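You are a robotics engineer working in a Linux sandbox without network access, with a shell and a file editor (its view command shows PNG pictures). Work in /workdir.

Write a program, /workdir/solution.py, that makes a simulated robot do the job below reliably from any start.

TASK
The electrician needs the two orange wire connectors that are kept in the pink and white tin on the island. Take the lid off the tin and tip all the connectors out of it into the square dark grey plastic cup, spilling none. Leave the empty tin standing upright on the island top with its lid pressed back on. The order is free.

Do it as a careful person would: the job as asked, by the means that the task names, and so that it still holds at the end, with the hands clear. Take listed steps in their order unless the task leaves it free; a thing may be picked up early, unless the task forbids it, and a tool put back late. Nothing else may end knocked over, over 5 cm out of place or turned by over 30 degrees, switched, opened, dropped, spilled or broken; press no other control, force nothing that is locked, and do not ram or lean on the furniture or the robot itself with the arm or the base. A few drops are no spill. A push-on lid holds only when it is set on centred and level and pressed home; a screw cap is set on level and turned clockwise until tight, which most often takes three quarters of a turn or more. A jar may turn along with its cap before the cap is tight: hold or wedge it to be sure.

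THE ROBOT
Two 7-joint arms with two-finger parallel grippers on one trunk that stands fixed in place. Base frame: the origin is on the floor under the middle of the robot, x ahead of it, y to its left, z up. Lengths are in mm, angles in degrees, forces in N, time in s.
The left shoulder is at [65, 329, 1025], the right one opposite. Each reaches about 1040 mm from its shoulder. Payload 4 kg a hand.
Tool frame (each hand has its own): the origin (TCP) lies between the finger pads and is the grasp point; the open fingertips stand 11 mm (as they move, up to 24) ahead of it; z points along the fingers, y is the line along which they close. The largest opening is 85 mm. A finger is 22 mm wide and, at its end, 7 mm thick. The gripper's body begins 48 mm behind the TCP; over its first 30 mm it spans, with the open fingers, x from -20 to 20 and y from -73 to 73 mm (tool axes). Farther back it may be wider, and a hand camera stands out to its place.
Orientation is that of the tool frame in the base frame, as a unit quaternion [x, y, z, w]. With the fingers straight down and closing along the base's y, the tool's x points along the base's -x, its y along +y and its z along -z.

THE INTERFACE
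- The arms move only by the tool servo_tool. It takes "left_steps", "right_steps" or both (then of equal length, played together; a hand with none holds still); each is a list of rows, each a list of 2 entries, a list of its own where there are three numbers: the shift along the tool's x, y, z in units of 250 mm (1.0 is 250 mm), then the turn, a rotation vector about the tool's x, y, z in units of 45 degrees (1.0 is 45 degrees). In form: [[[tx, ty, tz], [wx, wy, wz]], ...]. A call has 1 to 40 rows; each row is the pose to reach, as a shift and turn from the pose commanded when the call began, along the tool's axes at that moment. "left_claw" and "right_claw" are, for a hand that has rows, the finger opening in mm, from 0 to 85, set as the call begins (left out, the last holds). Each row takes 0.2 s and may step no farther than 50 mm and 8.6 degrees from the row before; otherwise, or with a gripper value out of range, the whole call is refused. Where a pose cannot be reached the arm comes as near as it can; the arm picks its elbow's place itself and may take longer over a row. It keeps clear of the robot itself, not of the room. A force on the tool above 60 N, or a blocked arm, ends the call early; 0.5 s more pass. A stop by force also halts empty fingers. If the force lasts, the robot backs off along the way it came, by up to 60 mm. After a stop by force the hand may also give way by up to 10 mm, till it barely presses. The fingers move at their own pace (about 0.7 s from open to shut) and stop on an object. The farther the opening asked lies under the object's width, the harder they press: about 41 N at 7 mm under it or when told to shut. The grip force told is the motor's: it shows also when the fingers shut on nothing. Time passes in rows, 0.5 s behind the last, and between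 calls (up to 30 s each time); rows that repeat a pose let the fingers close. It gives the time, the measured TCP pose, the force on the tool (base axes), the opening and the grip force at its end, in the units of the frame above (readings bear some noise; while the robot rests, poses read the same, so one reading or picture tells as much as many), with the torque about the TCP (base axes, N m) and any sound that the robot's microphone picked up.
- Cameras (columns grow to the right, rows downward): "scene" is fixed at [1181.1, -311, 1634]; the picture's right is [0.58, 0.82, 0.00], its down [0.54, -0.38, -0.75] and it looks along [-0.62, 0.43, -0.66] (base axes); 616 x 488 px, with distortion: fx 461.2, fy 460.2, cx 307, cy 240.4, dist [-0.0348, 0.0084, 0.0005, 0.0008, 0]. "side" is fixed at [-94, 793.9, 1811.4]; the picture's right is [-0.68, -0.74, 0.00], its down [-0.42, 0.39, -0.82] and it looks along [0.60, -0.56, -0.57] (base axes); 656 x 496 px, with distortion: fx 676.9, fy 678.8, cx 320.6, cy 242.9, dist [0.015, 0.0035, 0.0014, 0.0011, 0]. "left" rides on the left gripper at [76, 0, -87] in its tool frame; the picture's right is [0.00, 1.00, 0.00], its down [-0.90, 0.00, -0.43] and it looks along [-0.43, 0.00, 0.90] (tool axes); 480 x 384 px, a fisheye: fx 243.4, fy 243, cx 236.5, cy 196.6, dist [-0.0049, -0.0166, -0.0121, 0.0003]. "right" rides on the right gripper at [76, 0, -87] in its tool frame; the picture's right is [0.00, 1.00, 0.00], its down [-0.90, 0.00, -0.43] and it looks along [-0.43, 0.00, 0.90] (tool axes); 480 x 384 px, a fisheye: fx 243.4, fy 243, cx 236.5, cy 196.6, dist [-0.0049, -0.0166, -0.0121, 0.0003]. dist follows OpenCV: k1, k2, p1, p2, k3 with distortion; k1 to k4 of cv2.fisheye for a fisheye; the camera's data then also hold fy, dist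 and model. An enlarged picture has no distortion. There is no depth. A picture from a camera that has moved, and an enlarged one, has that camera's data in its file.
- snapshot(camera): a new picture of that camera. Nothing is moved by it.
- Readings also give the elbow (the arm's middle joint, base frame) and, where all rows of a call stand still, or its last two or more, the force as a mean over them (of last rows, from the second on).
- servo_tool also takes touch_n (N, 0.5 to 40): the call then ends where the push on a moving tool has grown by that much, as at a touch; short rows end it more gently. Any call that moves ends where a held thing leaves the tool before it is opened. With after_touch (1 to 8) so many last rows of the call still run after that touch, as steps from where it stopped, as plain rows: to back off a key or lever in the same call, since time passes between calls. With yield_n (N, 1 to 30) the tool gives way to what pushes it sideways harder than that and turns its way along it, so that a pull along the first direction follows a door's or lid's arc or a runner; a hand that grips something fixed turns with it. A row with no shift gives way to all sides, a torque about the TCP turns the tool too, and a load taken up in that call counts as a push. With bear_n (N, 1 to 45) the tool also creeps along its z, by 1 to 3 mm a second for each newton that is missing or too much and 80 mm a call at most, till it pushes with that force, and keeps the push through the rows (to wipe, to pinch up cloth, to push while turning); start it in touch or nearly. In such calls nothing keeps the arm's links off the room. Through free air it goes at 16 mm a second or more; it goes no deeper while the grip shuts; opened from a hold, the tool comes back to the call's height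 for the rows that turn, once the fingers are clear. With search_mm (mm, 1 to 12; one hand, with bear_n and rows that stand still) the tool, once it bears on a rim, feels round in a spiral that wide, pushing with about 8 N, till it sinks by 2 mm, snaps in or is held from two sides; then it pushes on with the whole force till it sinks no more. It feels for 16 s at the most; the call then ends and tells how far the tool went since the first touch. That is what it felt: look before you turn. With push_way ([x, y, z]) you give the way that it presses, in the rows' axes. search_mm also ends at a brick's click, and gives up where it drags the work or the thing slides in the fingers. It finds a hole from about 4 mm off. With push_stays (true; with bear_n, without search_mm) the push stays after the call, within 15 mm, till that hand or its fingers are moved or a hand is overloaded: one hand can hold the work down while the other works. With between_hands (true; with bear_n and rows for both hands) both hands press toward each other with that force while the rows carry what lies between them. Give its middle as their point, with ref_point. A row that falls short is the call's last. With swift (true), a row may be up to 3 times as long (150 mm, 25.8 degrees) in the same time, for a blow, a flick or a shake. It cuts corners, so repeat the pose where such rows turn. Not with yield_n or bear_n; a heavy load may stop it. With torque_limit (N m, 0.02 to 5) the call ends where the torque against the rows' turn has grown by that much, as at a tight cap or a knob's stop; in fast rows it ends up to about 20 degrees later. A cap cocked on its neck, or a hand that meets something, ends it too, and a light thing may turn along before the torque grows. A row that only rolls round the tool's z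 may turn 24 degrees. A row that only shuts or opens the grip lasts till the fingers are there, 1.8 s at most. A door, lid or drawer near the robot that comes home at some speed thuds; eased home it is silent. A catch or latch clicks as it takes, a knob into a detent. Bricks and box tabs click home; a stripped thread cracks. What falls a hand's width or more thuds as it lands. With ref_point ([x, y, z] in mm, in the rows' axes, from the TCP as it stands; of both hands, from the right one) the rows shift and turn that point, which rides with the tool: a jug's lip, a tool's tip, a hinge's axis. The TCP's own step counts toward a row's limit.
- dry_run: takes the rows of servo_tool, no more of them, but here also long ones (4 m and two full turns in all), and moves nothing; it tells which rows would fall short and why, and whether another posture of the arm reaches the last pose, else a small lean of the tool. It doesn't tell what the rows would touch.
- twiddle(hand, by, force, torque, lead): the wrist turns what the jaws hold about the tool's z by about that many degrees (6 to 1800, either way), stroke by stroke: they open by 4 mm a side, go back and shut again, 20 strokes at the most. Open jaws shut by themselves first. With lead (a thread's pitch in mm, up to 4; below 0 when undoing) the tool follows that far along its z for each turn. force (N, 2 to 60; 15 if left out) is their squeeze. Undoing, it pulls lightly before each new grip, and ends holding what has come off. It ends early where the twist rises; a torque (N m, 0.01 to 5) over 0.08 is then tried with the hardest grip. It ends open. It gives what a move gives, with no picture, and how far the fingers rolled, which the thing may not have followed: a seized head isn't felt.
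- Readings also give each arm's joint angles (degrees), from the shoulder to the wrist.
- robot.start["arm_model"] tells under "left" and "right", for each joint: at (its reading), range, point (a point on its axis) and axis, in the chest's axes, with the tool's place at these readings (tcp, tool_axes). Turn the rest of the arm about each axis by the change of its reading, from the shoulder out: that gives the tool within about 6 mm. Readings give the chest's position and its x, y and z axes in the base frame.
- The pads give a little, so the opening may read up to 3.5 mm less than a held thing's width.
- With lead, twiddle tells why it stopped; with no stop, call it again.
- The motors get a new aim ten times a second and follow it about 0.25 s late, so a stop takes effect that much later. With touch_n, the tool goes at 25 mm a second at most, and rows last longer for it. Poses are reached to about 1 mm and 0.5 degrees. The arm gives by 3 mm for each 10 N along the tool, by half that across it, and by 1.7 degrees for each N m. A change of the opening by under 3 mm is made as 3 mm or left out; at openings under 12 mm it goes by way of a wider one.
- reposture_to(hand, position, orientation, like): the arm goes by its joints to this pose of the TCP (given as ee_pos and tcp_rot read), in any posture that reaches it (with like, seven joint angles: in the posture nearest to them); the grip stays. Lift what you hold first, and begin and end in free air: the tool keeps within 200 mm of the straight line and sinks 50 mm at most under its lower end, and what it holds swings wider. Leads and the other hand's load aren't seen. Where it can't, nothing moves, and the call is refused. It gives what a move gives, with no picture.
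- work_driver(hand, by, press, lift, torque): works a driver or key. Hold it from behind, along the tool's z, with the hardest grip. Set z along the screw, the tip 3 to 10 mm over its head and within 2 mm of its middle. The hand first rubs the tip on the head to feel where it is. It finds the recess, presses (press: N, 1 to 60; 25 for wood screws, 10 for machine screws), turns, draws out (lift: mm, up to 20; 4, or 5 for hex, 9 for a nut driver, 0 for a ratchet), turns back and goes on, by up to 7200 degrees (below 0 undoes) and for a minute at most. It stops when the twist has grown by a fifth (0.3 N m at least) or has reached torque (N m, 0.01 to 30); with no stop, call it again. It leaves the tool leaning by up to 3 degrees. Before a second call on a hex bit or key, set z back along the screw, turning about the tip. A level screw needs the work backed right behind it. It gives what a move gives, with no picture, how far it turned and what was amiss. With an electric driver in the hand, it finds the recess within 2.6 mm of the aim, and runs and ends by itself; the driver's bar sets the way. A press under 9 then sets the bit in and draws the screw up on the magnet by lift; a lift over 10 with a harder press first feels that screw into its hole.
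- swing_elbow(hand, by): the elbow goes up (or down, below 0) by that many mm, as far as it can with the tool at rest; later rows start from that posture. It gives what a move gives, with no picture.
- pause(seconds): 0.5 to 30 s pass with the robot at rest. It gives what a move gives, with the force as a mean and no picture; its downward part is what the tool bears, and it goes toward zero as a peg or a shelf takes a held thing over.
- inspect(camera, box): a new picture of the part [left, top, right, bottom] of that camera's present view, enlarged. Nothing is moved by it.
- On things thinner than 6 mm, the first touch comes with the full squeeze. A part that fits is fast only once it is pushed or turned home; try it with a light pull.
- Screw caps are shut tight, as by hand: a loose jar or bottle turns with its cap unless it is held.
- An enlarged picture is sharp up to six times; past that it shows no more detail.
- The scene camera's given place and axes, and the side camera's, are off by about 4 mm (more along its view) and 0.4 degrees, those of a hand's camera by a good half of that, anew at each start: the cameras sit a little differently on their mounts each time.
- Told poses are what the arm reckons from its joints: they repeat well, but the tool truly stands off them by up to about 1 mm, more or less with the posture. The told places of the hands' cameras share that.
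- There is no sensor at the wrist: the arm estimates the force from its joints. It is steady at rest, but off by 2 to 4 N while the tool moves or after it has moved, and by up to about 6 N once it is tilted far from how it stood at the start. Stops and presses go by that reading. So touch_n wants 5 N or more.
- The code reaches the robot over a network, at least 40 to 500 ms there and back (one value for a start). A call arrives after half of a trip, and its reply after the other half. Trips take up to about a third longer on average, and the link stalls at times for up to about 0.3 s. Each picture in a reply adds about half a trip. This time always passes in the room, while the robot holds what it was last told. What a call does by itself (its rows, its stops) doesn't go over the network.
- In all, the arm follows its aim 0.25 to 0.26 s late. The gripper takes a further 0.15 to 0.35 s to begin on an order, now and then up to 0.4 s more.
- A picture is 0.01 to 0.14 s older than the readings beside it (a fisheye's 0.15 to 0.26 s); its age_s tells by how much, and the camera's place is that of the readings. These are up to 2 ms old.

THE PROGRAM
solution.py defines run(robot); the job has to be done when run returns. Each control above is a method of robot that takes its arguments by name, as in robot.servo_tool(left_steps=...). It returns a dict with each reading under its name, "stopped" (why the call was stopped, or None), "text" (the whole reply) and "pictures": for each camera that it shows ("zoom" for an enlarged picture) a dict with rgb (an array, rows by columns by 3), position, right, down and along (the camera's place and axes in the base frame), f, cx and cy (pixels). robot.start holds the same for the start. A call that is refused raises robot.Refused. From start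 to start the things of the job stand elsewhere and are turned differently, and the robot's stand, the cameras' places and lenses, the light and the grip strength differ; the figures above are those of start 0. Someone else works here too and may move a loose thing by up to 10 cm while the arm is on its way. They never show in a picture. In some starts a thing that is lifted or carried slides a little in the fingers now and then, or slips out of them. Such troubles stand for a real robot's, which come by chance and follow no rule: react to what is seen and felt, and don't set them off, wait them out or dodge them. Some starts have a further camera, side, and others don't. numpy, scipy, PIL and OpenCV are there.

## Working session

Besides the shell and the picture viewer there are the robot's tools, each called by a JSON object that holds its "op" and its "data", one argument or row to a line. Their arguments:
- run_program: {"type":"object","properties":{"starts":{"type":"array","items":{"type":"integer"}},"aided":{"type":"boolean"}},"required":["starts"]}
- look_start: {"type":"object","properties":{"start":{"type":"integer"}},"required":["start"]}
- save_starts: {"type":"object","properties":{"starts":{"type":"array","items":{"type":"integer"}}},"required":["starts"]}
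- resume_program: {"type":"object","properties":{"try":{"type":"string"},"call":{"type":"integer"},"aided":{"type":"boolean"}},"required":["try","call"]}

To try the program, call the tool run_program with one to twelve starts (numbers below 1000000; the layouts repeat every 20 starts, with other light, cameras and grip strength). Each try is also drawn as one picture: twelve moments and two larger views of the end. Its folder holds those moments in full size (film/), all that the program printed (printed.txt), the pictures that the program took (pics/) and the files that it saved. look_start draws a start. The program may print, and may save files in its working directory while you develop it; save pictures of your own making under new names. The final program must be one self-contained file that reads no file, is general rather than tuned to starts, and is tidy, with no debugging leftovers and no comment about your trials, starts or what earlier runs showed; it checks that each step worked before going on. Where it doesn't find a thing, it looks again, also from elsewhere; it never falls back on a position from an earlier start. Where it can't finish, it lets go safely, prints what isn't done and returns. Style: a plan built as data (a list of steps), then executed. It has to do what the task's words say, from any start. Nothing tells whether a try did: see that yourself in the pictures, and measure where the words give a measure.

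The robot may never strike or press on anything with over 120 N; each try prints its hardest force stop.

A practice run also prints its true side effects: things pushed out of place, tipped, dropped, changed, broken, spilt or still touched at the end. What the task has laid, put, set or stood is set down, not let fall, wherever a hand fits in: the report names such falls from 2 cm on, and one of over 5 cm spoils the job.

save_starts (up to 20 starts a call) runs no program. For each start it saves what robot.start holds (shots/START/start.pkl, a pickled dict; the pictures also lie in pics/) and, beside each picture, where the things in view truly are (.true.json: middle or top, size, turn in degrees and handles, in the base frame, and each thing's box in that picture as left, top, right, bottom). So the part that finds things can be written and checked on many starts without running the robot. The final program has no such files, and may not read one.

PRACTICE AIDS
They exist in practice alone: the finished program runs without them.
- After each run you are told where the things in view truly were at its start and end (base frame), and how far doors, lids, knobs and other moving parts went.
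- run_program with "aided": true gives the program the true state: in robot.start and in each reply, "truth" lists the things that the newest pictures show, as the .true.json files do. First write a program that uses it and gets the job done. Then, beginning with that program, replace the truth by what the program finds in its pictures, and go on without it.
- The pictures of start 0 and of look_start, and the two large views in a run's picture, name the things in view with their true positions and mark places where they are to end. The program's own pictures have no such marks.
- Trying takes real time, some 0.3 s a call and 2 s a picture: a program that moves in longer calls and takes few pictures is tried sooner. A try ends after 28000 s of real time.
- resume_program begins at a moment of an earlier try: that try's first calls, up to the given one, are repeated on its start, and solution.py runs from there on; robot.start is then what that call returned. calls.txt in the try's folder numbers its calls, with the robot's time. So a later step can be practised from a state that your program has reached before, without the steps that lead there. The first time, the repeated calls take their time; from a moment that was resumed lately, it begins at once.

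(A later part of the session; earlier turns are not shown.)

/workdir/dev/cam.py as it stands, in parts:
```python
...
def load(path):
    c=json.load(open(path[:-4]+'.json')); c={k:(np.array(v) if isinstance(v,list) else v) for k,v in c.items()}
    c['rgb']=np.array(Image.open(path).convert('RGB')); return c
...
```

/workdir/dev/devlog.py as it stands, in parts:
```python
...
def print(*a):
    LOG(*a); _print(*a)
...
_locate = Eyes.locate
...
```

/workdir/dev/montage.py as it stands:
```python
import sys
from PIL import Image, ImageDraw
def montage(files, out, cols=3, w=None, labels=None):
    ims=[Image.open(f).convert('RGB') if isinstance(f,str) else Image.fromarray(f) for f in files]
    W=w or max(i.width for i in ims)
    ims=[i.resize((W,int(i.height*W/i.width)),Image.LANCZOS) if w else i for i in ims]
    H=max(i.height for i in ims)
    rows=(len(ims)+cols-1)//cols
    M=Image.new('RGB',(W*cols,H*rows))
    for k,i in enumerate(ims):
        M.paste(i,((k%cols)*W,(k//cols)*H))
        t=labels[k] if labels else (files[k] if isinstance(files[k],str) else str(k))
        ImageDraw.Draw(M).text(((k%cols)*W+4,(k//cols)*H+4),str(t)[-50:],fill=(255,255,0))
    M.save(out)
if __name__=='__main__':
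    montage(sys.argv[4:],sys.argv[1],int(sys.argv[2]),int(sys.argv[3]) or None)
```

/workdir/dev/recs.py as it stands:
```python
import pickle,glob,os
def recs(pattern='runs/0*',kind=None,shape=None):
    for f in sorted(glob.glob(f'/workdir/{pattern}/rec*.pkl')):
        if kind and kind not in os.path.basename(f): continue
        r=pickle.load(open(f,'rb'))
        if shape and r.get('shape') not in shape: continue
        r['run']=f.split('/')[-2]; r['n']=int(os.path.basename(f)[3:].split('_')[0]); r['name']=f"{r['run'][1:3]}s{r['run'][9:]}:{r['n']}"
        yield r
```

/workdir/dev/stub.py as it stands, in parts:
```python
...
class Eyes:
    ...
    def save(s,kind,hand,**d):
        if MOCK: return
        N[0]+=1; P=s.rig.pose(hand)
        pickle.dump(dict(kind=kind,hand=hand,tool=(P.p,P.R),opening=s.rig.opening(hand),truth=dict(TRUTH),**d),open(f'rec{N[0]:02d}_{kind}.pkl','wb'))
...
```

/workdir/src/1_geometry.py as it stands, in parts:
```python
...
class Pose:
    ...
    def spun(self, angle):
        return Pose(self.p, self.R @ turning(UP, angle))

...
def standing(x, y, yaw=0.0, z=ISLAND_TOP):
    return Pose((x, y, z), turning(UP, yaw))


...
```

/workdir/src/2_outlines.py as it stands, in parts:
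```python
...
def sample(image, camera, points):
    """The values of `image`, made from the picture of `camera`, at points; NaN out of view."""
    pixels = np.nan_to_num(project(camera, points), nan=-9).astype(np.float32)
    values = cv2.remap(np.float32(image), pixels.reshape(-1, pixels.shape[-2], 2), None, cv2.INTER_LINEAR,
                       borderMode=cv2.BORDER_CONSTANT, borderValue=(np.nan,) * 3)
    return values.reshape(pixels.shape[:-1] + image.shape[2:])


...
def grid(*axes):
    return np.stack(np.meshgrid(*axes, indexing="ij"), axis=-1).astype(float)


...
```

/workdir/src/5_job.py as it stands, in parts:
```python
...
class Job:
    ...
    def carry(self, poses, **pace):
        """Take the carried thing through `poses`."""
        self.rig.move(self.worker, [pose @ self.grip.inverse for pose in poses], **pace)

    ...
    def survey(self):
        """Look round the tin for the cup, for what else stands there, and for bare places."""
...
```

```bash
cd /workdir; cat src/3_rig.py src/4_room.py; cat dev/devlog.py dev/lg.sh; ls runs/013_start123
```

```text
# ---------------------------------------------------------------------------- moving the robot

class Rig:
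    """The robot's controls in terms of poses in the base frame."""

    def __init__(self, robot):
        self.robot = robot
        self.readings = robot.start
        self.arms = {hand: ArmModel(robot.start, hand) for hand in ("left", "right")}
        self.sounds = []

    def call(self, control, **arguments):
        try:
            reply = getattr(self.robot, control)(**arguments)
        except self.robot.Refused as refusal:
            raise Trouble(f"{control} was refused: {refusal}") from None
        if "left_ee_pos" in reply:
            self.readings = reply
        self.sounds += [sound.strip() for sound in str(reply.get("heard") or "").split(",") if sound.strip()]
        return reply

    def pose(self, hand):
        return Pose(self.readings[f"{hand}_ee_pos"], Rotation.from_quat(self.readings[f"{hand}_tcp_rot"]).as_matrix())

    def joints(self, hand):
        return np.radians(self.readings[f"{hand}_joint angles"])

    def balls(self, hand):
        return self.arms[hand].balls([self.joints(hand)])

    def opening(self, hand):
        return self.readings[f"{hand}_gripper_width"]

    def holds(self, hand, width):
        return self.readings[f"{hand}_finger_force"] > 8 and abs(self.opening(hand) - width + 0.5) < 2.5

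    def last_heard(self, *sounds):
        return next((sound for sound in reversed(self.sounds) if sound in sounds), None)

    def moment(self, hand):
        return np.array(self.readings[f"{hand}_moment"])

    def rows(self, hand, path):
        back = self.pose(hand).inverse
        steps = [back @ pose for pose in path]
        return [[(step.p / 250).tolist(), (Rotation.from_matrix(step.R).as_rotvec(degrees=True) / 45).tolist()]
                for step in steps]

    def glide(self, hand, poses, step=40.0, turn=7.5, **options):
        """Move through `poses`; returns why the hand was stopped, or None."""
        poses, tries = list(poses), 2
        while poses:
            here = self.pose(hand)
            path = subdivide([here] + poses, step, turn)
            count = 1
            while count < min(39, len(path)) and here.gap_to(path[count])[1] < 160:
                count += 1
            rows = self.rows(hand, path[:count] + [path[count - 1]])
            stopped = self.call("servo_tool", **{f"{hand}_steps": rows}, **options)["stopped"]
            if stopped:
                return stopped
            distance, angle = self.pose(hand).gap_to(path[count - 1])
            poses = path[count:]
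            if distance > 30 or angle > 8 or (distance > 5 or angle > 3) and not tries:
                return f"the {hand} hand fell short by {distance:.0f} mm and {angle:.0f} degrees"
            if distance > 5 or angle > 3:
                poses, tries = path[count - 1:], tries - 1
        return None

    def move(self, hand, poses, **options):
        stopped = self.glide(hand, poses, **options)
        if stopped:
            raise Trouble(stopped)

    def feel(self, hand, pose, force=6.0, step=3.0):
        """Creep toward `pose`; tells whether something was touched on the way."""
        stopped = self.glide(hand, [pose], step=step, touch_n=force)
        if stopped and "force" not in stopped:
            raise Trouble(stopped)
        return bool(stopped)

    def stay(self, hand, rows, **options):
        return self.call("servo_tool", **{f"{hand}_steps": [[[0, 0, 0], [0, 0, 0]]] * rows}, **options)

    def jaws(self, hand, opening):
        self.stay(hand, 5, **{f"{hand}_claw": opening})

    def lift_elbow(self, hand):
        """The elbow drifts sideways as the hand moves; this puts it back on top."""
        if abs(self.joints(hand)[2]) > 0.25:
            self.call("swing_elbow", hand=hand, by=250)

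    def reposture(self, hand, pose, q):
        stopped = self.call("reposture_to", hand=hand, position=pose.p.tolist(), like=np.degrees(q).tolist(),
                            orientation=Rotation.from_matrix(pose.R).as_quat().tolist())["stopped"]
        if stopped:
            raise Trouble(stopped)


class Eyes:
    """Measurements with one camera, most often a hand's."""

    def __init__(self, rig, hand):
        self.rig, self.hand = rig, hand
        self.offset = 0.0  # of the camera on its mount, along the line on which the fingers close

    def corrected(self, picture):
        return dict(picture, position=picture["position"] - self.offset * picture["right"])

    def picture(self):
        return self.corrected(self.rig.call("snapshot", camera=self.hand)["pictures"][self.hand])

    def close_up(self, picture, points):
        """A new, enlarged picture of the part of `picture` that shows `points`."""
        pixels = project(picture, points)
        size = np.array(picture["rgb"].shape[1::-1])
        low = np.clip(np.nanmin(pixels, axis=0) - 12, 0, size - 40)
        high = np.clip(np.nanmax(pixels, axis=0) + 12, low + 40, size)
        box = [int(value) for value in (*low, *high)]
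        return self.corrected(self.rig.call("inspect", camera=self.hand, box=box)["pictures"]["zoom"])

    def locate(self, shapes, guess, reach, least=0.55):
        """A sighting of the first of `shapes` that is found standing within `reach` of `guess`, or None."""
        picture = self.picture()
        for shape in shapes:
            sighting = seek_standing(picture, shape, guess, reach)
            if shape.cue is pinkness and sighting.quality > 0.4:
                zoom = self.close_up(picture, sighting.pose.carry(shape.rings.reshape(-1, 3)))
                sighting = fit_outline(zoom, shape.cue(zoom), shape, sighting.pose, STANDING)
            if sighting.quality >= least:
                return sighting
        return None

    def in_hand(self, shape, grip):
        """The pose of a gripped thing in the tool frame, if it is found near `grip`."""
        tool = self.rig.pose(self.hand)
        sighting = seek_gripped(self.picture(), shape, tool @ grip)
        return tool.inverse @ sighting.pose if sighting.quality >= 0.55 else None


# ---------------------------------------------------------------------------- keeping clear

class Room:
    """The island top and what stands on it, apart from the things of the job."""

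    CELL, REACH, TALLEST = 6.0, 520.0, 260.0

    def __init__(self, middle, points=()):
        """`points` lie on the edges of things; each stands for a stump, somewhat taller for safety."""
        self.corner = np.array([middle[0] - self.REACH, middle[1] - self.REACH, ISLAND_TOP])
        side, layers = int(2 * self.REACH / self.CELL), int(self.TALLEST / self.CELL)
        heights = np.zeros((side, side))
        for x, y, z in np.reshape(points, (-1, 3)) - self.corner:
            i, j = int(round(x / self.CELL)), int(round(y / self.CELL))
            if 0 <= i < side and 0 <= j < side:
                heights[i, j] = max(heights[i, j], 1.15 * z)
        tips = heights.copy()
        for radius in (1, 2, 3):
            disc = cv2.getStructuringElement(cv2.MORPH_ELLIPSE, (2 * radius + 1, 2 * radius + 1))
            heights = np.maximum(heights, cv2.dilate(tips, disc) - 15 * (radius - 1))
        free = np.arange(layers) * self.CELL >= heights[..., None]
        free[0, 0, 0] = False
        self.field = ndimage.distance_transform_edt(free) * self.CELL

    def gap(self, balls, things=(), floor=ISLAND_TOP):
        """The smallest gap between `balls` and the room, the `floor` or `things`, each a pose and a shape."""
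        centres, radii = balls[:, :3], balls[:, 3]
        cells = (centres - self.corner) / self.CELL
        above = np.maximum(0, cells[:, 2] - self.field.shape[2] + 1) * self.CELL
        distances = ndimage.map_coordinates(self.field, cells.T, order=1, mode="nearest") + above
        distances = np.minimum(distances, centres[:, 2] - floor)
        for pose, shape in things:
            distances = np.minimum(distances, shape.distances(pose, centres))
        return float((distances - radii).min())


def crowding(gap, wanted=35.0):
    """A cost that grows as a gap shrinks."""
    return 20 * max(0.0, 1 - gap / wanted) ** 2 + 3 * max(0.0, -gap)


def cheapest(options):
    return min(options, key=lambda option: option[0])


def tin_balls(poses):
    corners = np.array([(x, y, z) for x in (-17, 17) for y in (-17, 17) for z in (20, 56, 93)], float)
    centres = np.vstack([pose.carry(corners) for pose in poses])
    return np.c_[centres, np.full(len(centres), 27.0)]


# ---------------------------------------------------------------------------- grips and the pour

HIGH = ISLAND_TOP + 310  # height of the tool for changing an arm's posture
SURVEY_HEIGHT, LOOK_HEIGHT = 440.0, 320.0  # of the camera above the island
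HOLD_DIP = 15.0
POUR_TILT = 140.0
SIGHT_HEIGHT = 248.0  # of the camera above the island, for measuring the tin past the held lid
LID_GRIP_HEIGHT = 11.0  # of the tool above the lid's lower edge


def side_grip(tin, azimuth, dip):
    """The tool's pose round the tin's waist, set back so that the palm clears the wall."""
    set_back = 5 + 0.4 * (dip - HOLD_DIP)
    return Pose(tin.p + 56 * UP - set_back * heading(azimuth), hand_axes(azimuth, dip))


def lid_grip(lid, azimuth):
    return Pose(lid.p + LID_GRIP_HEIGHT * UP, hand_axes(azimuth, 90))


def nearest_face(thing, azimuth):
    """The azimuth square to one of a square thing's sides that lies nearest to `azimuth`."""
    return azimuth + (thing.yaw - azimuth + 45) % 90 - 45


def upright(sighting, azimuth=0.0):
    """The pose on the island of a sighted thing, its x along the side nearest to `azimuth`."""
    return standing(*sighting.pose.p[:2], nearest_face(sighting.pose, azimuth))


def eye_over(point, azimuth, dip=90.0):
    """The tool's pose that puts its camera at `point`."""
    axes = hand_axes(azimuth, dip)
    return Pose(point - axes @ CAMERA_PLACE, axes)


def pouring_tin(cup, grip, azimuth, side, tilt):
    """The tin's pose when tipped by `tilt` over a corner of its mouth, that corner over the cup.

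    `grip` is the tool's pose in the tin's frame, whose x points away from the hand. The hand
    keeps pointing along `azimuth`; `side` (1 or -1) picks the corner on its left or right.
    """
    outward = heading(45 * side)
    R = turning(np.cross(UP, outward), tilt)
    spin = turning(UP, azimuth - azimuth_of(R @ grip.R[:, 2]))
    spout = 48 * outward + TIN_HEIGHT * UP
    clearance = np.interp(tilt, [0, 60, 100], [45, 32, 22]) + max(0.0, TIN_HEIGHT * np.cos(np.radians(tilt)))
    target = cup.p + (CUP_HEIGHT + clearance) * UP - 15 * spin @ outward
    return Pose(target - spin @ R @ spout, spin @ R)




# ================================================================ development logging
import pickle, time as _time
TRUTH = {}; N = [0]; _print = print
def LOG(*a):
    with open('log.txt', 'a') as f: _print(*a, file=f)
def print(*a):
    LOG(*a); _print(*a)
def _r(v, n=1): return str(np.round(np.asarray(v, float), n).tolist()).replace(', ', ',')
def _truth(t):
    return ' '.join(f"{x['name'][-3:]}{[int(round(v)) for v in x['centre']]}y{x['yaw']:.0f}t{x['tilt']}".replace(' ', '') for x in t if x['name'] in ('tea tin', 'lid', 'parts cup') or 'conn' in x['name'])
_call = Rig.call; CALLS = [0]; LAST = {}
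def call(self, control, **a):
    r = _call(self, control, **a); CALLS[0] += 1
    t = r.get('truth', [])
    for x in t: TRUTH[x['name']] = x
    if control in ('servo_tool', 'reposture_to', 'swing_elbow'):
        h = 'left' if ('left_steps' in a or a.get('hand') == 'left') else 'right'
        o = {k: v for k, v in a.items() if 'steps' not in k and k not in ('position', 'orientation', 'like', 'hand')}
        LOG(f"  #{CALLS[0]} {r['time_s']} {control[:3]} {h[0]} {o or ''} p={r[h+'_ee_pos']} F={r[h+'_ft_force']} M={r[h+'_moment']} w={r[h+'_gripper_width']} q={np.round(r[h+'_joint angles']).astype(int).tolist()} {(r['stopped'] or '')[:110]} {r.get('heard','')} | {_truth(t)}".replace(', ', ','))
    elif control in ('snapshot', 'inspect'):
        LAST['zoom'] = r['pictures'].get('zoom')
        if control == 'snapshot': LAST['pic'] = list(r['pictures'].values())[0]
    return r
Rig.call = call
def _save(kind, eyes, **d):
    N[0] += 1; P = eyes.rig.pose(eyes.hand)
    pickle.dump(dict(kind=kind, hand=eyes.hand, tool=(P.p, P.R), opening=eyes.rig.opening(eyes.hand), truth=dict(TRUTH), offset=eyes.offset, **LAST, **d), open(f'rec{N[0]:02d}_{kind}.pkl', 'wb'))
_NM = {'cup': 'parts cup', 'shut tin': 'lid', 'open tin': 'tea tin', 'lid': 'lid'}
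_locate = Eyes.locate
def locate(self, shapes, guess, reach, least=0.55):
    s = _locate(self, shapes, guess, reach, least); shape = s.shape if s else shapes[0]; t = TRUTH.get(_NM[shape.name])
    _save('locate', self, shape=shape.name, guess=(guess.p, guess.R), found=s and (s.pose.p, s.pose.R))
    LOG(f"   rec{N[0]} locate {shape.name}: " + (f"{_r(s.pose.p)} y{s.pose.yaw:.1f} q={s.quality:.2f} moved={_r(s.pose.p[:2]-guess.p[:2])}" + (f" err={_r(s.pose.p[:2]-t['centre'][:2])} {nearest_face(s.pose,t['yaw'])-t['yaw']:.1f}" if t else '') if s else 'NONE'))
    return s
Eyes.locate = locate
_in_hand = Eyes.in_hand
def in_hand(self, shape, grip):
    g = _in_hand(self, shape, grip); _save('inhand', self, shape=shape.name, grip=(grip.p, grip.R), found=g and (g.p, g.R))
    d = g and grip.inverse @ g
    LOG(f"   rec{N[0]} in_hand {shape.name}: " + (f"change={_r(d.p)} {_r(Rotation.from_matrix(d.R).as_rotvec(degrees=True))} tool_in_thing={_r(g.inverse.p)}" if g else 'NONE'))
    return g
Eyes.in_hand = in_hand
def _wrap(name, show):
    f = globals()[name]
    def g(*a, **k):
        v = f(*a, **k); LOG(f"   {name}: {show(v)}"); return v
    globals()[name] = g
_wrap('orange_share', lambda v: round(v, 4)); _wrap('pad_offset', lambda v: round(v, 2)); _wrap('raised_points', len); _wrap('bare_places', len)
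_wrap('pink_places', lambda v: [_r(p.p[:2], 0) for p in v])
_cheapest = cheapest
def cheapest(options):
    import sys
    v = _cheapest(options); who = sys._getframe(1).f_code.co_name
    if who in ('steady_tin', 'lay_lid_down', 'take_lid', 'look_down'): LOG(f"   {who} cost {v[0]:.1f} of {len(options)}")
    if who == 'choose_pour': LAST['pour'] = v[0]
    return v
_choose = Job.choose_pour
def choose_pour(self):
    p = _choose(self); LOG(f"   pour cost {LAST.pop('pour'):.1f} face {p.face:.0f} dip {p.dip} az {p.azimuth:.0f} side {p.side} h {p.height}"); return p
Job.choose_pour = choose_pour
_Room = Room.__init__
def _init(self, middle, points=()):
    _Room(self, middle, points); LAST['points'] = np.array(points)
Room.__init__ = _init
_without = without_hand
def without_hand(pictures):
    pickle.dump((pictures, dict(TRUTH)), open('survey.pkl', 'wb')); return _without(pictures)
def _step(f):
    def g(job):
        LOG('STEP', f.__name__, f'cpu={_time.process_time():.0f}'); f(job)
        if f.__name__ == 'survey': pickle.dump((LAST.pop('points'), job.bare, job.tin.p, job.cup.p), open('room.pkl', 'wb'))
    return g
for _stage in PLAN: _stage.steps[:] = map(_step, _stage.steps)
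LETTING_GO[:] = map(_step, LETTING_GO)
#!/bin/sh
# lg.sh RUN FROM_PATTERN NLINES
grep -A"${3:-40}" -m1 "$2" /workdir/runs/$1/log.txt | sed 's/ cup\[[^ ]*//; s/left_//g; s/right_//g; s/stopped in row/row/; s/; the commanded.*measured one//' | cut -c1-${4:-230}
calls.txt
film
film.png
log.txt
pics
printed.txt
rec01_locate.pkl
rec02_locate.pkl
rec03_locate.pkl
rec04_locate.pkl
rec05_locate.pkl
rec06_locate.pkl
rec07_inhand.pkl
rec08_locate.pkl
rec09_locate.pkl
rec10_locate.pkl
rec11_locate.pkl
rec12_inhand.pkl
rec13_inhand.pkl
rec14_inhand.pkl
rec15_locate.pkl
rec16_inhand.pkl
rec17_locate.pkl
rec18_locate.pkl
rec19_locate.pkl
rec20_locate.pkl
rec21_locate.pkl
rec22_locate.pkl
rec23_locate.pkl
rec24_locate.pkl
rec25_locate.pkl
rec26_locate.pkl
rec27_locate.pkl
rec28_locate.pkl
rec29_locate.pkl
rec30_locate.pkl
room.pkl
solution.py
survey.pkl
```

```bash
cd /workdir; dev/lg.sh 013_start123 "STEP take_tin" 60 300
```

```text
STEP take_tin cpu=14
   look_down cost 2.1 of 18
  #60 106.6 swi l {'by': 250} p=[552.1,394.7,1043.2] F=[1.3,-2.4,-0.9] M=[0.34,0.21,-0.15] w=85.2 q=[3,26,18,73,-8,81,-76]   | tin[631,282,946]y90t0 tor[643,282,906]y90t0 tor[619,282,906]y90t0 lid[553,394,899]y90t0
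  #61 114.5 ser l  p=[913.5,291.2,1095.6] F=[0.8,-4.2,-1.1] M=[0.1,0.15,0.07] w=85.2 q=[2,47,0,44,-1,40,1]   | tin[631,282,946]y90t0 tor[643,282,906]y90t0 tor[619,282,906]y90t0 lid[553,394,899]y90t0
   rec8 locate cup: [906.1,295.1,891.9] y12.3 q=0.75 moved=[6.6,2.8] err=[1.1,0.1] 0.3
   look_down cost 0.1 of 1
  #63 119.2 ser l  p=[589.2,285.6,1102.4] F=[-0.6,-1.0,1.5] M=[-0.12,0.01,-0.24] w=85.2 q=[4,16,-2,81,0,63,0]   | tin[631,282,946]y90t0 lid[553,394,899]y90t0
   rec9 locate open tin: [632.0,282.4,890.9] y-90.3 q=1.00 moved=[0.5,-0.5] err=[1.0,0.4] -0.3
   pour cost 8.2 face 90 dip 25.0 az 22 side -1 h 1110.0
  #65 126.8 ser l  p=[632.0,273.1,1076.4] F=[-2.8,-0.1,0.2] M=[-0.01,0.05,-0.67] w=85.2 q=[40,58,30,43,37,105,-104]   | tin[631,282,946]y90t0 tor[643,282,906]y90t0 tor[619,282,906]y90t0 lid[553,394,899]y90t0
  #66 128.2 swi l {'by': 250} p=[632.0,273.1,1076.6] F=[-2.9,-0.3,-1.4] M=[0.17,-0.1,-0.73] w=85.2 q=[37,57,19,43,45,107,-108]   | tin[631,282,946]y90t0 tor[643,282,906]y90t0 tor[619,282,906]y90t0 lid[553,394,899]y90t0
   rec10 locate open tin: [631.2,282.4,890.1] y89.6 q=0.95 moved=[-0.8,-0.0] err=[0.2,0.4] -0.4
  #68 130.0 ser l  p=[631.5,273.4,1033.5] F=[-1.6,0.7,0.2] M=[-0.05,0.02,-0.4] w=85.2 q=[37,58,19,48,43,103,-113]   | tin[631,282,946]y90t0 tor[643,282,906]y90t0 tor[619,282,906]y90t0 lid[553,394,899]y90t0
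   rec11 locate open tin: [631.0,282.1,890.4] y90.0 q=0.98 moved=[-0.2,-0.3] err=[-0.0,0.1] 0.0
  #70 131.4 ser l  p=[630.7,273.7,1033.8] F=[-0.5,0.4,-0.8] M=[0.16,0.08,-0.32] w=85.2 q=[37,59,19,46,43,105,-112]   | tin[631,282,946]y90t0 tor[643,282,906]y90t0 tor[619,282,906]y90t0 lid[553,394,899]y90t0
  #71 135.8 ser l {'touch_n': 8} p=[630.6,272.4,945.8] F=[-1.9,2.6,-0.1] M=[-0.23,0.05,-0.47] w=85.2 q=[36,64,16,52,42,98,-121]   | tin[631,282,946]y90t0 tor[643,282,906]y90t0 tor[619,282,906]y90t0 lid[553,394,899]y90t0
  #72 137.9 ser l {'claw': 64.0} p=[631.4,272.0,946.3] F=[-2.7,2.6,-0.8] M=[-0.14,0.01,-0.66] w=73.6 q=[36,64,16,51,42,98,-121]   | tin[631,283,946]y89t0 tor[644,282,906]y89t0 tor[620,283,906]y89t0 lid[553,394,899]y90t0
   rec12 in_hand open tin: change=[1.5,-0.2,0.7] [0.0,-0.7,-0.1] tool_in_thing=[-11.0,-0.2,55.7]
STEP empty_tin cpu=16
  #74 142.1 ser l  p=[631.0,270.2,1165.8] F=[-1.2,0.4,-2.5] M=[-0.07,0.11,-0.55] w=73.6 q=[35,57,22,26,47,117,-93]   | tin[631,281,1166]y89t0 tor[643,281,1126]y89t0 tor[619,281,1126]y89t0 lid[553,394,899]y90t0
   rec13 in_hand open tin: change=[-1.1,-0.2,0.1] [-0.1,0.6,-0.1] tool_in_thing=[-10.5,-0.2,55.4]
  #76 149.8 ser l  p=[872.0,382.6,1082.1] F=[-2.5,-2.8,-4.0] M=[0.28,-0.18,-0.18] w=73.6 q=[-8,52,-35,38,50,63,34]   | tin[881,381,1076]y-10t60 tor[876,396,1025]y-86t69 tor[886,402,1032]y-10t73 lid[553,394,899]y90t0
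   rec14 in_hand open tin: change=[0.5,0.8,0.8] [-0.0,-0.0,-0.1] tool_in_thing=[-10.9,-1.0,54.7]
   rec15 locate cup: [905.7,294.0,891.2] y12.5 q=0.70 moved=[-0.4,-1.0] err=[0.7,-1.0] 0.5
  #79 158.5 ser l  p=[903.1,307.6,1077.0] F=[0.1,-3.6,-4.4] M=[-0.07,0.0,-0.16] w=73.6 q=[10,51,-6,77,128,49,16]  thud | tin[913,309,1072]y10t140 tor[906,278,900]y10t98 tor[937,283,900]y173t98 lid[553,394,899]y90t0
  #80 160.2 ser l  p=[903.1,307.7,1077.0] F=[0.0,-3.7,-4.2] M=[-0.09,0.01,-0.16] w=73.6 q=[10,51,-6,77,128,49,16]   | tin[913,309,1072]y10t140 tor[906,278,900]y10t98 tor[937,283,900]y173t98 lid[553,394,899]y90t0
  #81 165.0 ser l  p=[871.7,383.1,1081.9] F=[-1.9,-2.3,-2.7] M=[0.03,-0.25,-0.22] w=73.6 q=[-8,51,-32,38,48,62,35]   | tin[880,381,1075]y-10t60 tor[906,278,900]y10t98 tor[937,283,900]y173t98 lid[553,394,899]y90t0
   rec16 in_hand open tin: change=[0.3,-0.4,0.8] [0.0,0.0,-0.1] tool_in_thing=[-11.3,-0.6,53.8]
   orange_share: 0.0
STEP stand_tin cpu=17
  #84 173.0 ser l  p=[631.1,269.8,1164.3] F=[0.3,0.4,0.7] M=[-0.06,0.14,-0.16] w=64.4 q=[36,58,30,25,41,116,-91] row 33 (left hand): the held thing left the tool thud | tin[732,180,963]y21t119 tor[906,278,900]y10t98 tor[937,283,900]y173t98 lid[553,394,899]y90t0
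Could not tip the connectors into the cup: row 33 (left hand): the held thing left the tool
STEP put_back cpu=17
STEP lower_in_place cpu=17
STEP clear_worker cpu=17
  #85 175.3 ser l {'claw': 85.0} p=[631.1,269.8,1164.3] F=[0.4,0.6,0.9] M=[-0.1,0.13,-0.15] w=85.2 q=[36,58,30,25,41,116,-91]   | tin[675,189,927]y-134t90 tor[906,278,900]y10t98 tor[937,283,900]y173t98 lid[553,394,899]y90t0
  #86 176.3 ser l  p=[631.1,269.8,1164.3] F=[0.5,0.5,0.7] M=[-0.05,0.15,-0.13] w=85.2 q=[36,58,30,25,41,116,-91]   | tin[675,189,927]y-134t90 tor[906,278,900]y10t98 tor[937,283,900]y173t98 lid[553,394,899]y90t0
  #87 177.6 ser l  p=[617.4,279.1,1214.8] F=[-1.5,0.7,-1.0] M=[0.19,0.02,-0.47] w=85.2 q=[36,52,30,24,41,116,-91]   | tin[675,189,927]y-134t90 tor[906,278,900]y10t98 tor[937,283,900]y173t98 lid[553,394,899]y90t0
STEP clear_helper cpu=17
STEP take_stock cpu=17
   look_down cost 0.3 of 1
  #88 178.6 swi l {'by': 250} p=[617.4,279.1,1214.9] F=[-1.7,0.6,-1.0] M=[0.2,-0.01,-0.51] w=85.2 q=[36,52,30,24,41,116,-91]   | tin[675,189,927]y-134t90 tor[906,278,900]y10t98 tor[937,283,900]y173t98 lid[553,394,899]y90t0
  #89 184.5 ser l  p=[590.3,286.0,1102.5] F=[-0.7,-1.8,-0.8] M=[0.12,-0.15,-0.27] w=85.2 q=[1,16,-4,81,1,63,0]   | tin[675,189,927]y-134t90 tor[906,278,900]y10t98 tor[937,283,900]y173t98 lid[553,394,899]y90t0
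   rec17 locate shut tin: NONE
   look_down cost 0.1 of 1
  #92 188.3 ser l  p=[739.2,285.3,1101.3] F=[-2.7,-2.8,-1.2] M=[0.24,-0.34,-0.15] w=85.2 q=[3,39,-2,44,2,77,0]   | tin[675,189,927]y-134t90 tor[937,283,900]y173t98 lid[553,394,899]y90t0
   rec18 locate shut tin: [688.5,210.5,882.5] y136.3 q=0.62 moved=[-92.5,-71.6] err=[135.5,-183.5] -43.7
   look_down cost 0.1 of 1
  #95 190.9 ser l  p=[647.3,218.8,1103.1] F=[1.9,-1.3,-1.3] M=[0.19,0.32,-0.23] w=85.2 q=[7,25,-5,67,2,68,-1]   | tin[675,189,927]y-134t90 tor[906,278,900]y10t98 tor[937,283,900]y173t98 lid[553,394,899]y90t0
   rec19 locate shut tin: [666.8,191.5,882.4] y-43.8 q=0.55 moved=[-21.7,-19.0] err=[113.8,-202.5] -43.8
STEP press_lid cpu=18
  #98 194.1 ser l  p=[666.7,192.3,1052.9] F=[0.3,0.4,0.5] M=[-0.05,0.01,-0.1] w=85.2 q=[10,49,-9,31,7,101,29]   | tin[675,189,927]y-134t90 tor[937,283,900]y173t98 lid[553,394,899]y90t0
   rec20 locate shut tin: NONE
Could not press the lid home: the shut tin is not where it was
STEP put_back cpu=18
STEP lower_in_place cpu=18
STEP clear_worker cpu=18
  #100 196.3 ser l  p=[641.8,195.3,1203.0] F=[-0.1,-3.7,-0.4] M=[0.38,0.04,-0.18] w=85.2 q=[11,35,-10,30,8,101,28]   | tin[675,189,927]y-134t90 tor[937,283,900]y173t98 lid[553,394,899]y90t0
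STEP clear_helper cpu=18
STEP take_stock cpu=18
   look_down cost 0.1 of 1
```

View /workdir/runs/013_start123/film.png

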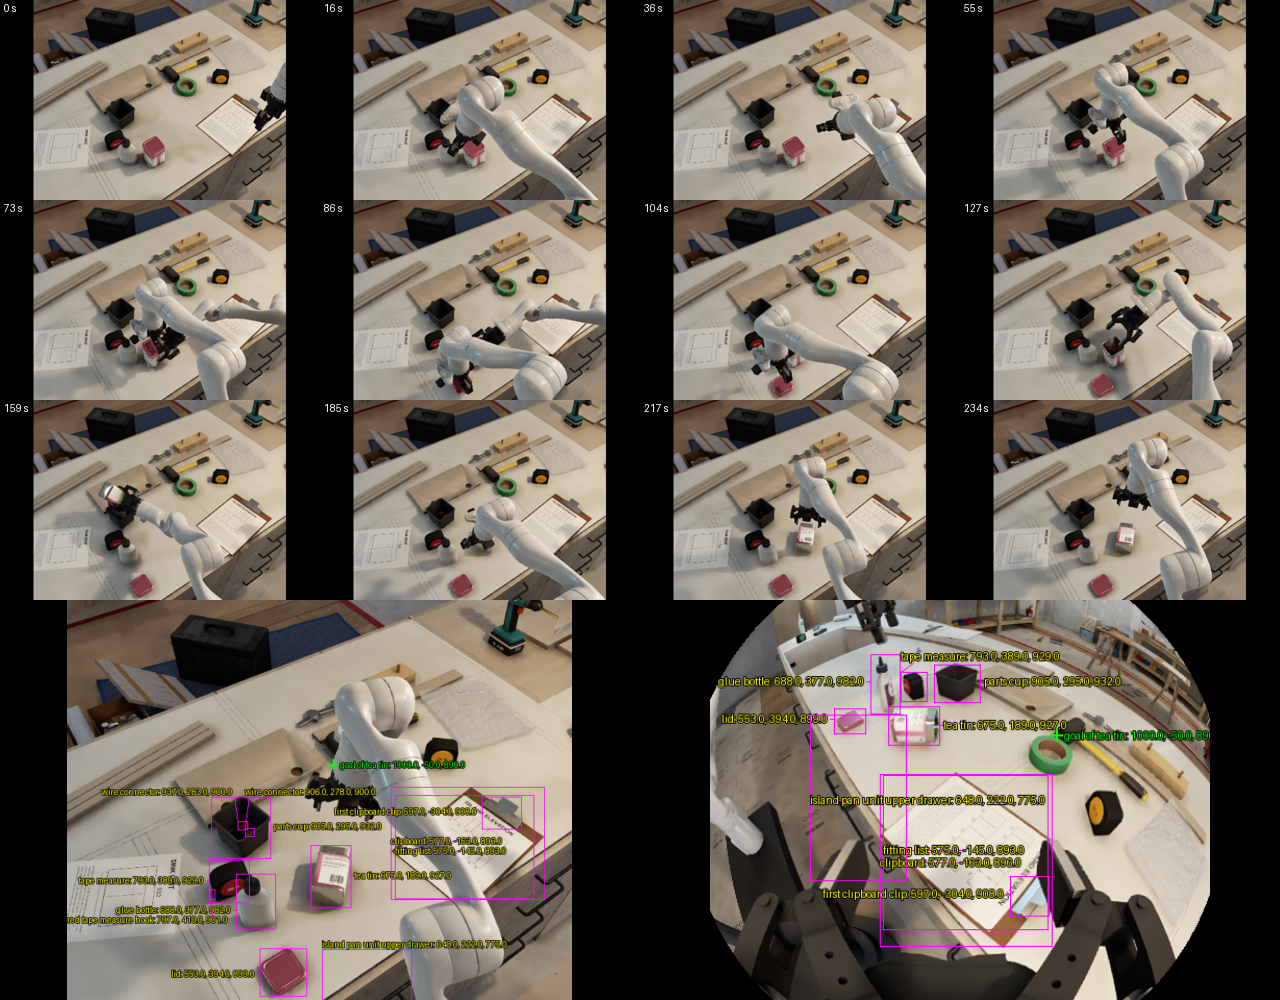

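```bash
cd /workdir; ls runs | tr '\n' ' '; echo; grep -l "left the tool" runs/*/log.txt runs/*/printed.txt runs/*/calls.txt 2>/dev/null; for f in $(grep -l "left the tool" runs/*/log.txt); do echo == $f; grep -B2 -A1 -m1 "left the tool" $f | sed 's/ cup\[[^ ]*//; s/F=[^w]*w=/w=/' | cut -c1-330; done
```

```text
002_start0 003_start0 004_start0 005_start0 006_start6 007_start23 008_start21 008_start27 009_start20 009_start25 009_start33 009_start36 009_start38 009_start43 010_start40 010_start47 010_start49 010_start63 011_start100 011_start101 011_start105 011_start107 012_start100 012_start101 012_start105 012_start109 012_start112 012_start116 013_start122 013_start123 013_start124 013_start126 013_start128 013_start130 013_start131 013_start133 013_start134 013_start135 013_start137 013_start139 
runs/008_start21/log.txt
runs/008_start27/log.txt
runs/013_start123/log.txt
runs/013_start124/log.txt
runs/013_start135/log.txt
runs/004_start0/printed.txt
runs/008_start21/printed.txt
runs/008_start27/printed.txt
runs/013_start123/printed.txt
runs/013_start124/printed.txt
runs/013_start135/printed.txt
== runs/008_start21/log.txt
  223.3 ser l {'bear_n': 25} p=[631.5,201.3,1029.6] w=25.6 q=[16,39,8,53,-5,87,4]   | tin[632,201,946]y89t0 tor[836,170,900]y-166t98 lid[632,201,997]y88t0
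  225.6 ser l {'bear_n': 35} p=[632.4,200.8,1028.7] w=24.8 q=[16,39,8,53,-5,87,4]   | tin[632,201,946]y89t0 tor[836,170,900]y-166t98 lid[632,201,997]y88t0
  226.8 ser l  p=[632.3,201.9,1030.1] w=24.8 q=[16,41,8,49,-5,91,4] 2 (left hand): the held thing left the tool; the commanded pose is now the   | tin[632,201,946]y89t0 tor[836,170,900]y-166t98 lid[632,201,997]y88t0
Could not press the lid home: stopped in row 2 (left hand): the held thing left the tool; the commanded pose is now the measured one
== runs/008_start27/log.txt
  192.8 ser r {'bear_n': 25} p=[574.5,-275.5,1029.8] w=26.0 q=[-16,35,-43,69,24,83,-69]   | tin[574,-276,946]y45t0 lid[574,-276,997]y45t0
  194.2 ser r {'bear_n': 35} p=[574.3,-275.6,1029.9] w=22.9 q=[-16,35,-43,70,24,83,-69]   | tin[574,-276,946]y45t0 lid[574,-276,997]y45t0
  195.3 ser r  p=[573.6,-275.8,1032.2] w=23.1 q=[-16,36,-43,68,23,86,-68] 2 (right hand): the held thing left the tool; the commanded pose is now the  | tin[574,-276,946]y45t0 lid[574,-276,997]y45t0
Could not press the lid home: stopped in row 2 (right hand): the held thing left the tool; the commanded pose is now the measured one
== runs/013_start123/log.txt
   orange_share: 0.0
STEP stand_tin cpu=17
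  #84 173.0 ser l  p=[631.1,269.8,1164.3] w=64.4 q=[36,58,30,25,41,116,-91] stopped in row 33 (left hand): the held thing left the tool; the commanded pose is now the measured one thud | tin[732,180,963]y21t119 tor[906,278,900]y10t98 tor[937,283,900]y173t98 lid[553,394,899]y90t0
Could not tip the connectors into the cup: stopped in row 33 (left hand): the held thing left the tool; the commanded pose is now the measured one
== runs/013_start124/log.txt
STEP lay_lid_down cpu=13
   lay_lid_down cost 2.8 of 25
  #55 85.0 ser l  p=[547.8,439.4,982.7] w=72.4 q=[4,30,27,81,-14,73,-66] stopped in row 15 (left hand): the held thing left the tool; the commanded pose is now the measured one thud | tin[554,160,946]y90t0 tor[566,160,906]y90t0 tor[542,160,906]y90t0 lid[548,444,900]y90t0
Could not take the lid off: stopped in row 15 (left hand): the held thing left the tool; the commanded pose is now the measured one
== runs/013_start135/log.txt
   rec14 in_hand open tin: change=[1.2,-0.6,2.5] [0.1,-0.8,-0.0] tool_in_thing=[-9.2,0.6,53.3]
STEP empty_tin cpu=19
  #111 186.1 ser l  p=[589.3,170.1,1056.7] w=64.3 q=[-24,42,-20,79,129,-79,-64] stopped in row 8 (left hand): the held thing left the tool; the commanded pose is now the measured one  | tin[606,152,946]y72t0 tor[609,129,900]y-106t98 tor[598,143,900]y-47t98 lid[534,418,899]y90t0
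Could not tip the connectors into the cup: stopped in row 8 (left hand): the held thing left the tool; the commanded pose is now the measured one
```

```bash
cd /workdir; cat runs/013_start123/printed.txt | head -20; grep -n "left the tool" -r runs/013_start123/calls.txt | cut -c1-400
```

```text
Could not tip the connectors into the cup: stopped in row 33 (left hand): the held thing left the tool; the commanded pose is now the measured one
Could not press the lid home: the shut tin is not where it was
Could not press the lid home: the shut tin is not where it was
Could not press the lid home: the shut tin is not where it was
Could not press the lid home: the shut tin is not where it was
Could not press the lid home: the shut tin is not where it was
Could not press the lid home: the shut tin is not where it was
Not done: find the tin and its lid; press the lid home
```

```bash
cd /workdir; cat dev/show.py; python - <<'E'
import pickle, numpy as np
from PIL import Image
ims=[]
for n in (17,18,19):
    r=pickle.load(open(f'runs/013_start123/rec{n}_locate.pkl','rb'))
    ims.append(r['pic']['rgb'])
z=r['zoom']['rgb']
print(z.shape, r['truth']['tea tin'])
im=Image.new('RGB',(960,768))
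for i,a in enumerate(ims): im.paste(Image.fromarray(a),((i%2)*480,(i//2)*384))
im.paste(Image.fromarray(z).resize((480,384)),(480,384))
im.save('dev/m1.png')
E
```

```text
from vis import *
ims=[];lab=[]
for a in sys.argv[1:]:
    run,n=a.split(':'); r=pickle.load(open(glob.glob(f'/workdir/runs/{run}/rec{int(n):02d}_*')[0],'rb'))
    pic=fixed(r['pic'],r['offset']); S=SH[r['shape']]
    if r['found']:
        P=Pose(*r['found']); P=Pose(*r['tool'])@P if r['kind']=='inhand' else P
        ims.append(draw(pic,S,P,2,False))
    else: ims.append(pic['rgb'])
    lab.append(a+' '+r['shape'])
montage(ims,'/workdir/dev/m1.png',min(3,len(ims)),520,lab)
(480, 480, 3) {'name': 'tea tin', 'centre': [675.0, 189.0, 927.0], 'size': [74.0, 74.0, 113.0], 'yaw': -134.0, 'tilt': 90, 'foot_top_z': [890.0, 964.0]}
```

View /workdir/dev/m1.png

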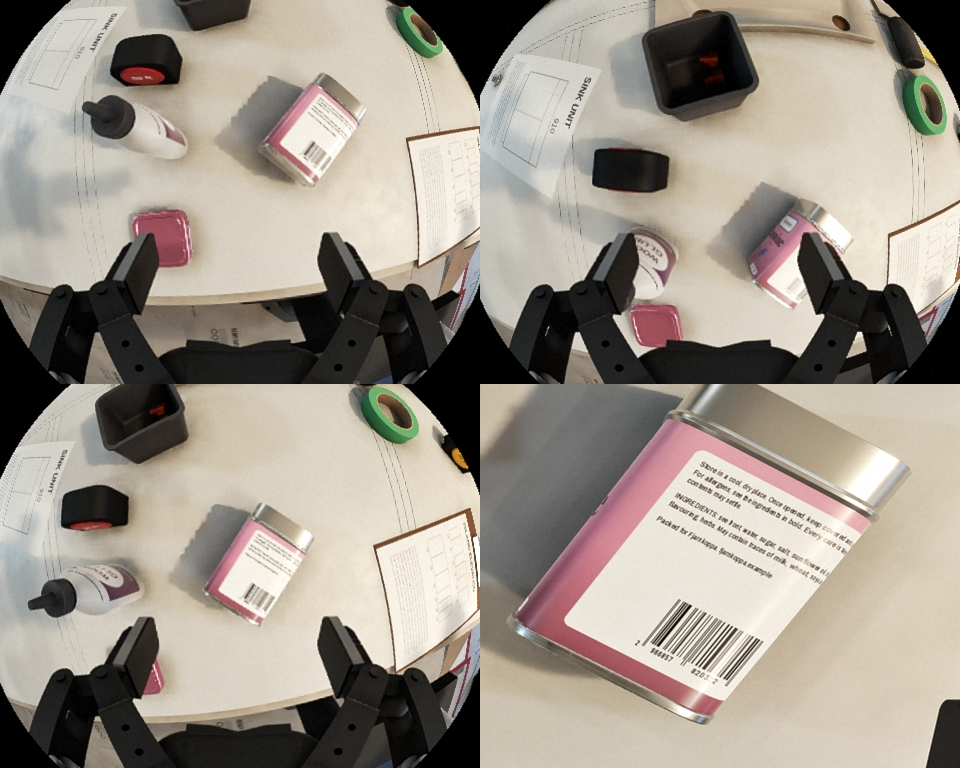

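```bash
cd /workdir/dev; cat vis.py | head -40; cat > t21.py <<'E'
from vis import *
import glob
rows=[]
for run in ('013_start122','013_start126','013_start130'):
    pics,truth=pickle.load(open(f'/workdir/runs/{run}/survey.pkl','rb'))
    t=truth['tea tin']; P=standing(*t['centre'][:2],t['yaw'])
    row=[]
    for k in range(4):
        F=P.spun(90*k); n=F.R[:,0]
        g=grid([37],np.arange(-37,37,.5),np.arange(116,0,-.5))[0].swapaxes(0,1)
        best=max(pics,key=lambda p:(p['position']-P.p)@n/np.linalg.norm(p['position']-P.p))
        row.append(np.nan_to_num(sample(best['rgb'],best,F.carry(g))).astype(np.uint8))
    rows.append(np.hstack(row))
from PIL import Image
Image.fromarray(np.vstack(rows)).save('m1.png')
E
python t21.py; ls /workdir/shots | head -30; python - <<'E'
import json
for x in json.load(open('/workdir/shots/0/pics/000_scene.true.json')) if False else []: pass
import glob
print(glob.glob('/workdir/shots/0/*'))
E
```

```text
import sys,time; sys.path.insert(0,'/workdir/dev')
from recs import *
from montage import montage
import os
for _n in ('1_geometry.py','2_outlines.py','2_scene.py'):
    if os.path.exists('/workdir/src/'+_n): exec(compile(open('/workdir/src/'+_n).read(),_n,'exec'))
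np.set_printoptions(precision=1,suppress=True,linewidth=200)
SH={s.name:s for s in(LID,SHUT_TIN,OPEN_TIN,CUP)}
NM={'cup':'parts cup','shut tin':'tea tin','open tin':'tea tin','lid':'lid'}
def tpose(r):
    t=r['truth'][NM[r['shape']]]
    if r['shape']=='shut tin': t=dict(r['truth']['lid'],foot_top_z=[890])
    return standing(*t['centre'][:2],t['yaw'],890)
def calib(run):
    S=list(recs('runs/'+run,'survey')); return pad_offset([r['pic'] for r in S],Pose(*S[-1]['tool']))
def fixed(pic,off): return dict(pic,position=pic['position']-off*pic['right'])
def draw(pic,shape,pose,scale=2,crop=True):
    im=cv2.resize(pic['rgb'],None,fx=scale,fy=scale,interpolation=cv2.INTER_CUBIC)
    px=(project(pic,pose.carry(shape.outline(pose,pic)))+.5)*scale-.5
    px=px[np.isfinite(px).all(1)]
    for u,v in px: cv2.circle(im,(int(u*8),int(v*8)),9,(0,255,0),-1,cv2.LINE_AA,3)
    if crop and len(px):
        c=(px.min(0)+px.max(0))/2; h=int(np.ptp(px,axis=0).max()*.62)
        im=cv2.getRectSubPix(im,(2*h,2*h),tuple(map(float,c)))
    return im
0
1
10
11
12
13
14
15
16
17
18
19
2
3
4
5
6
7
8
9
['/workdir/shots/0/start.pkl', '/workdir/shots/0/pics']
```

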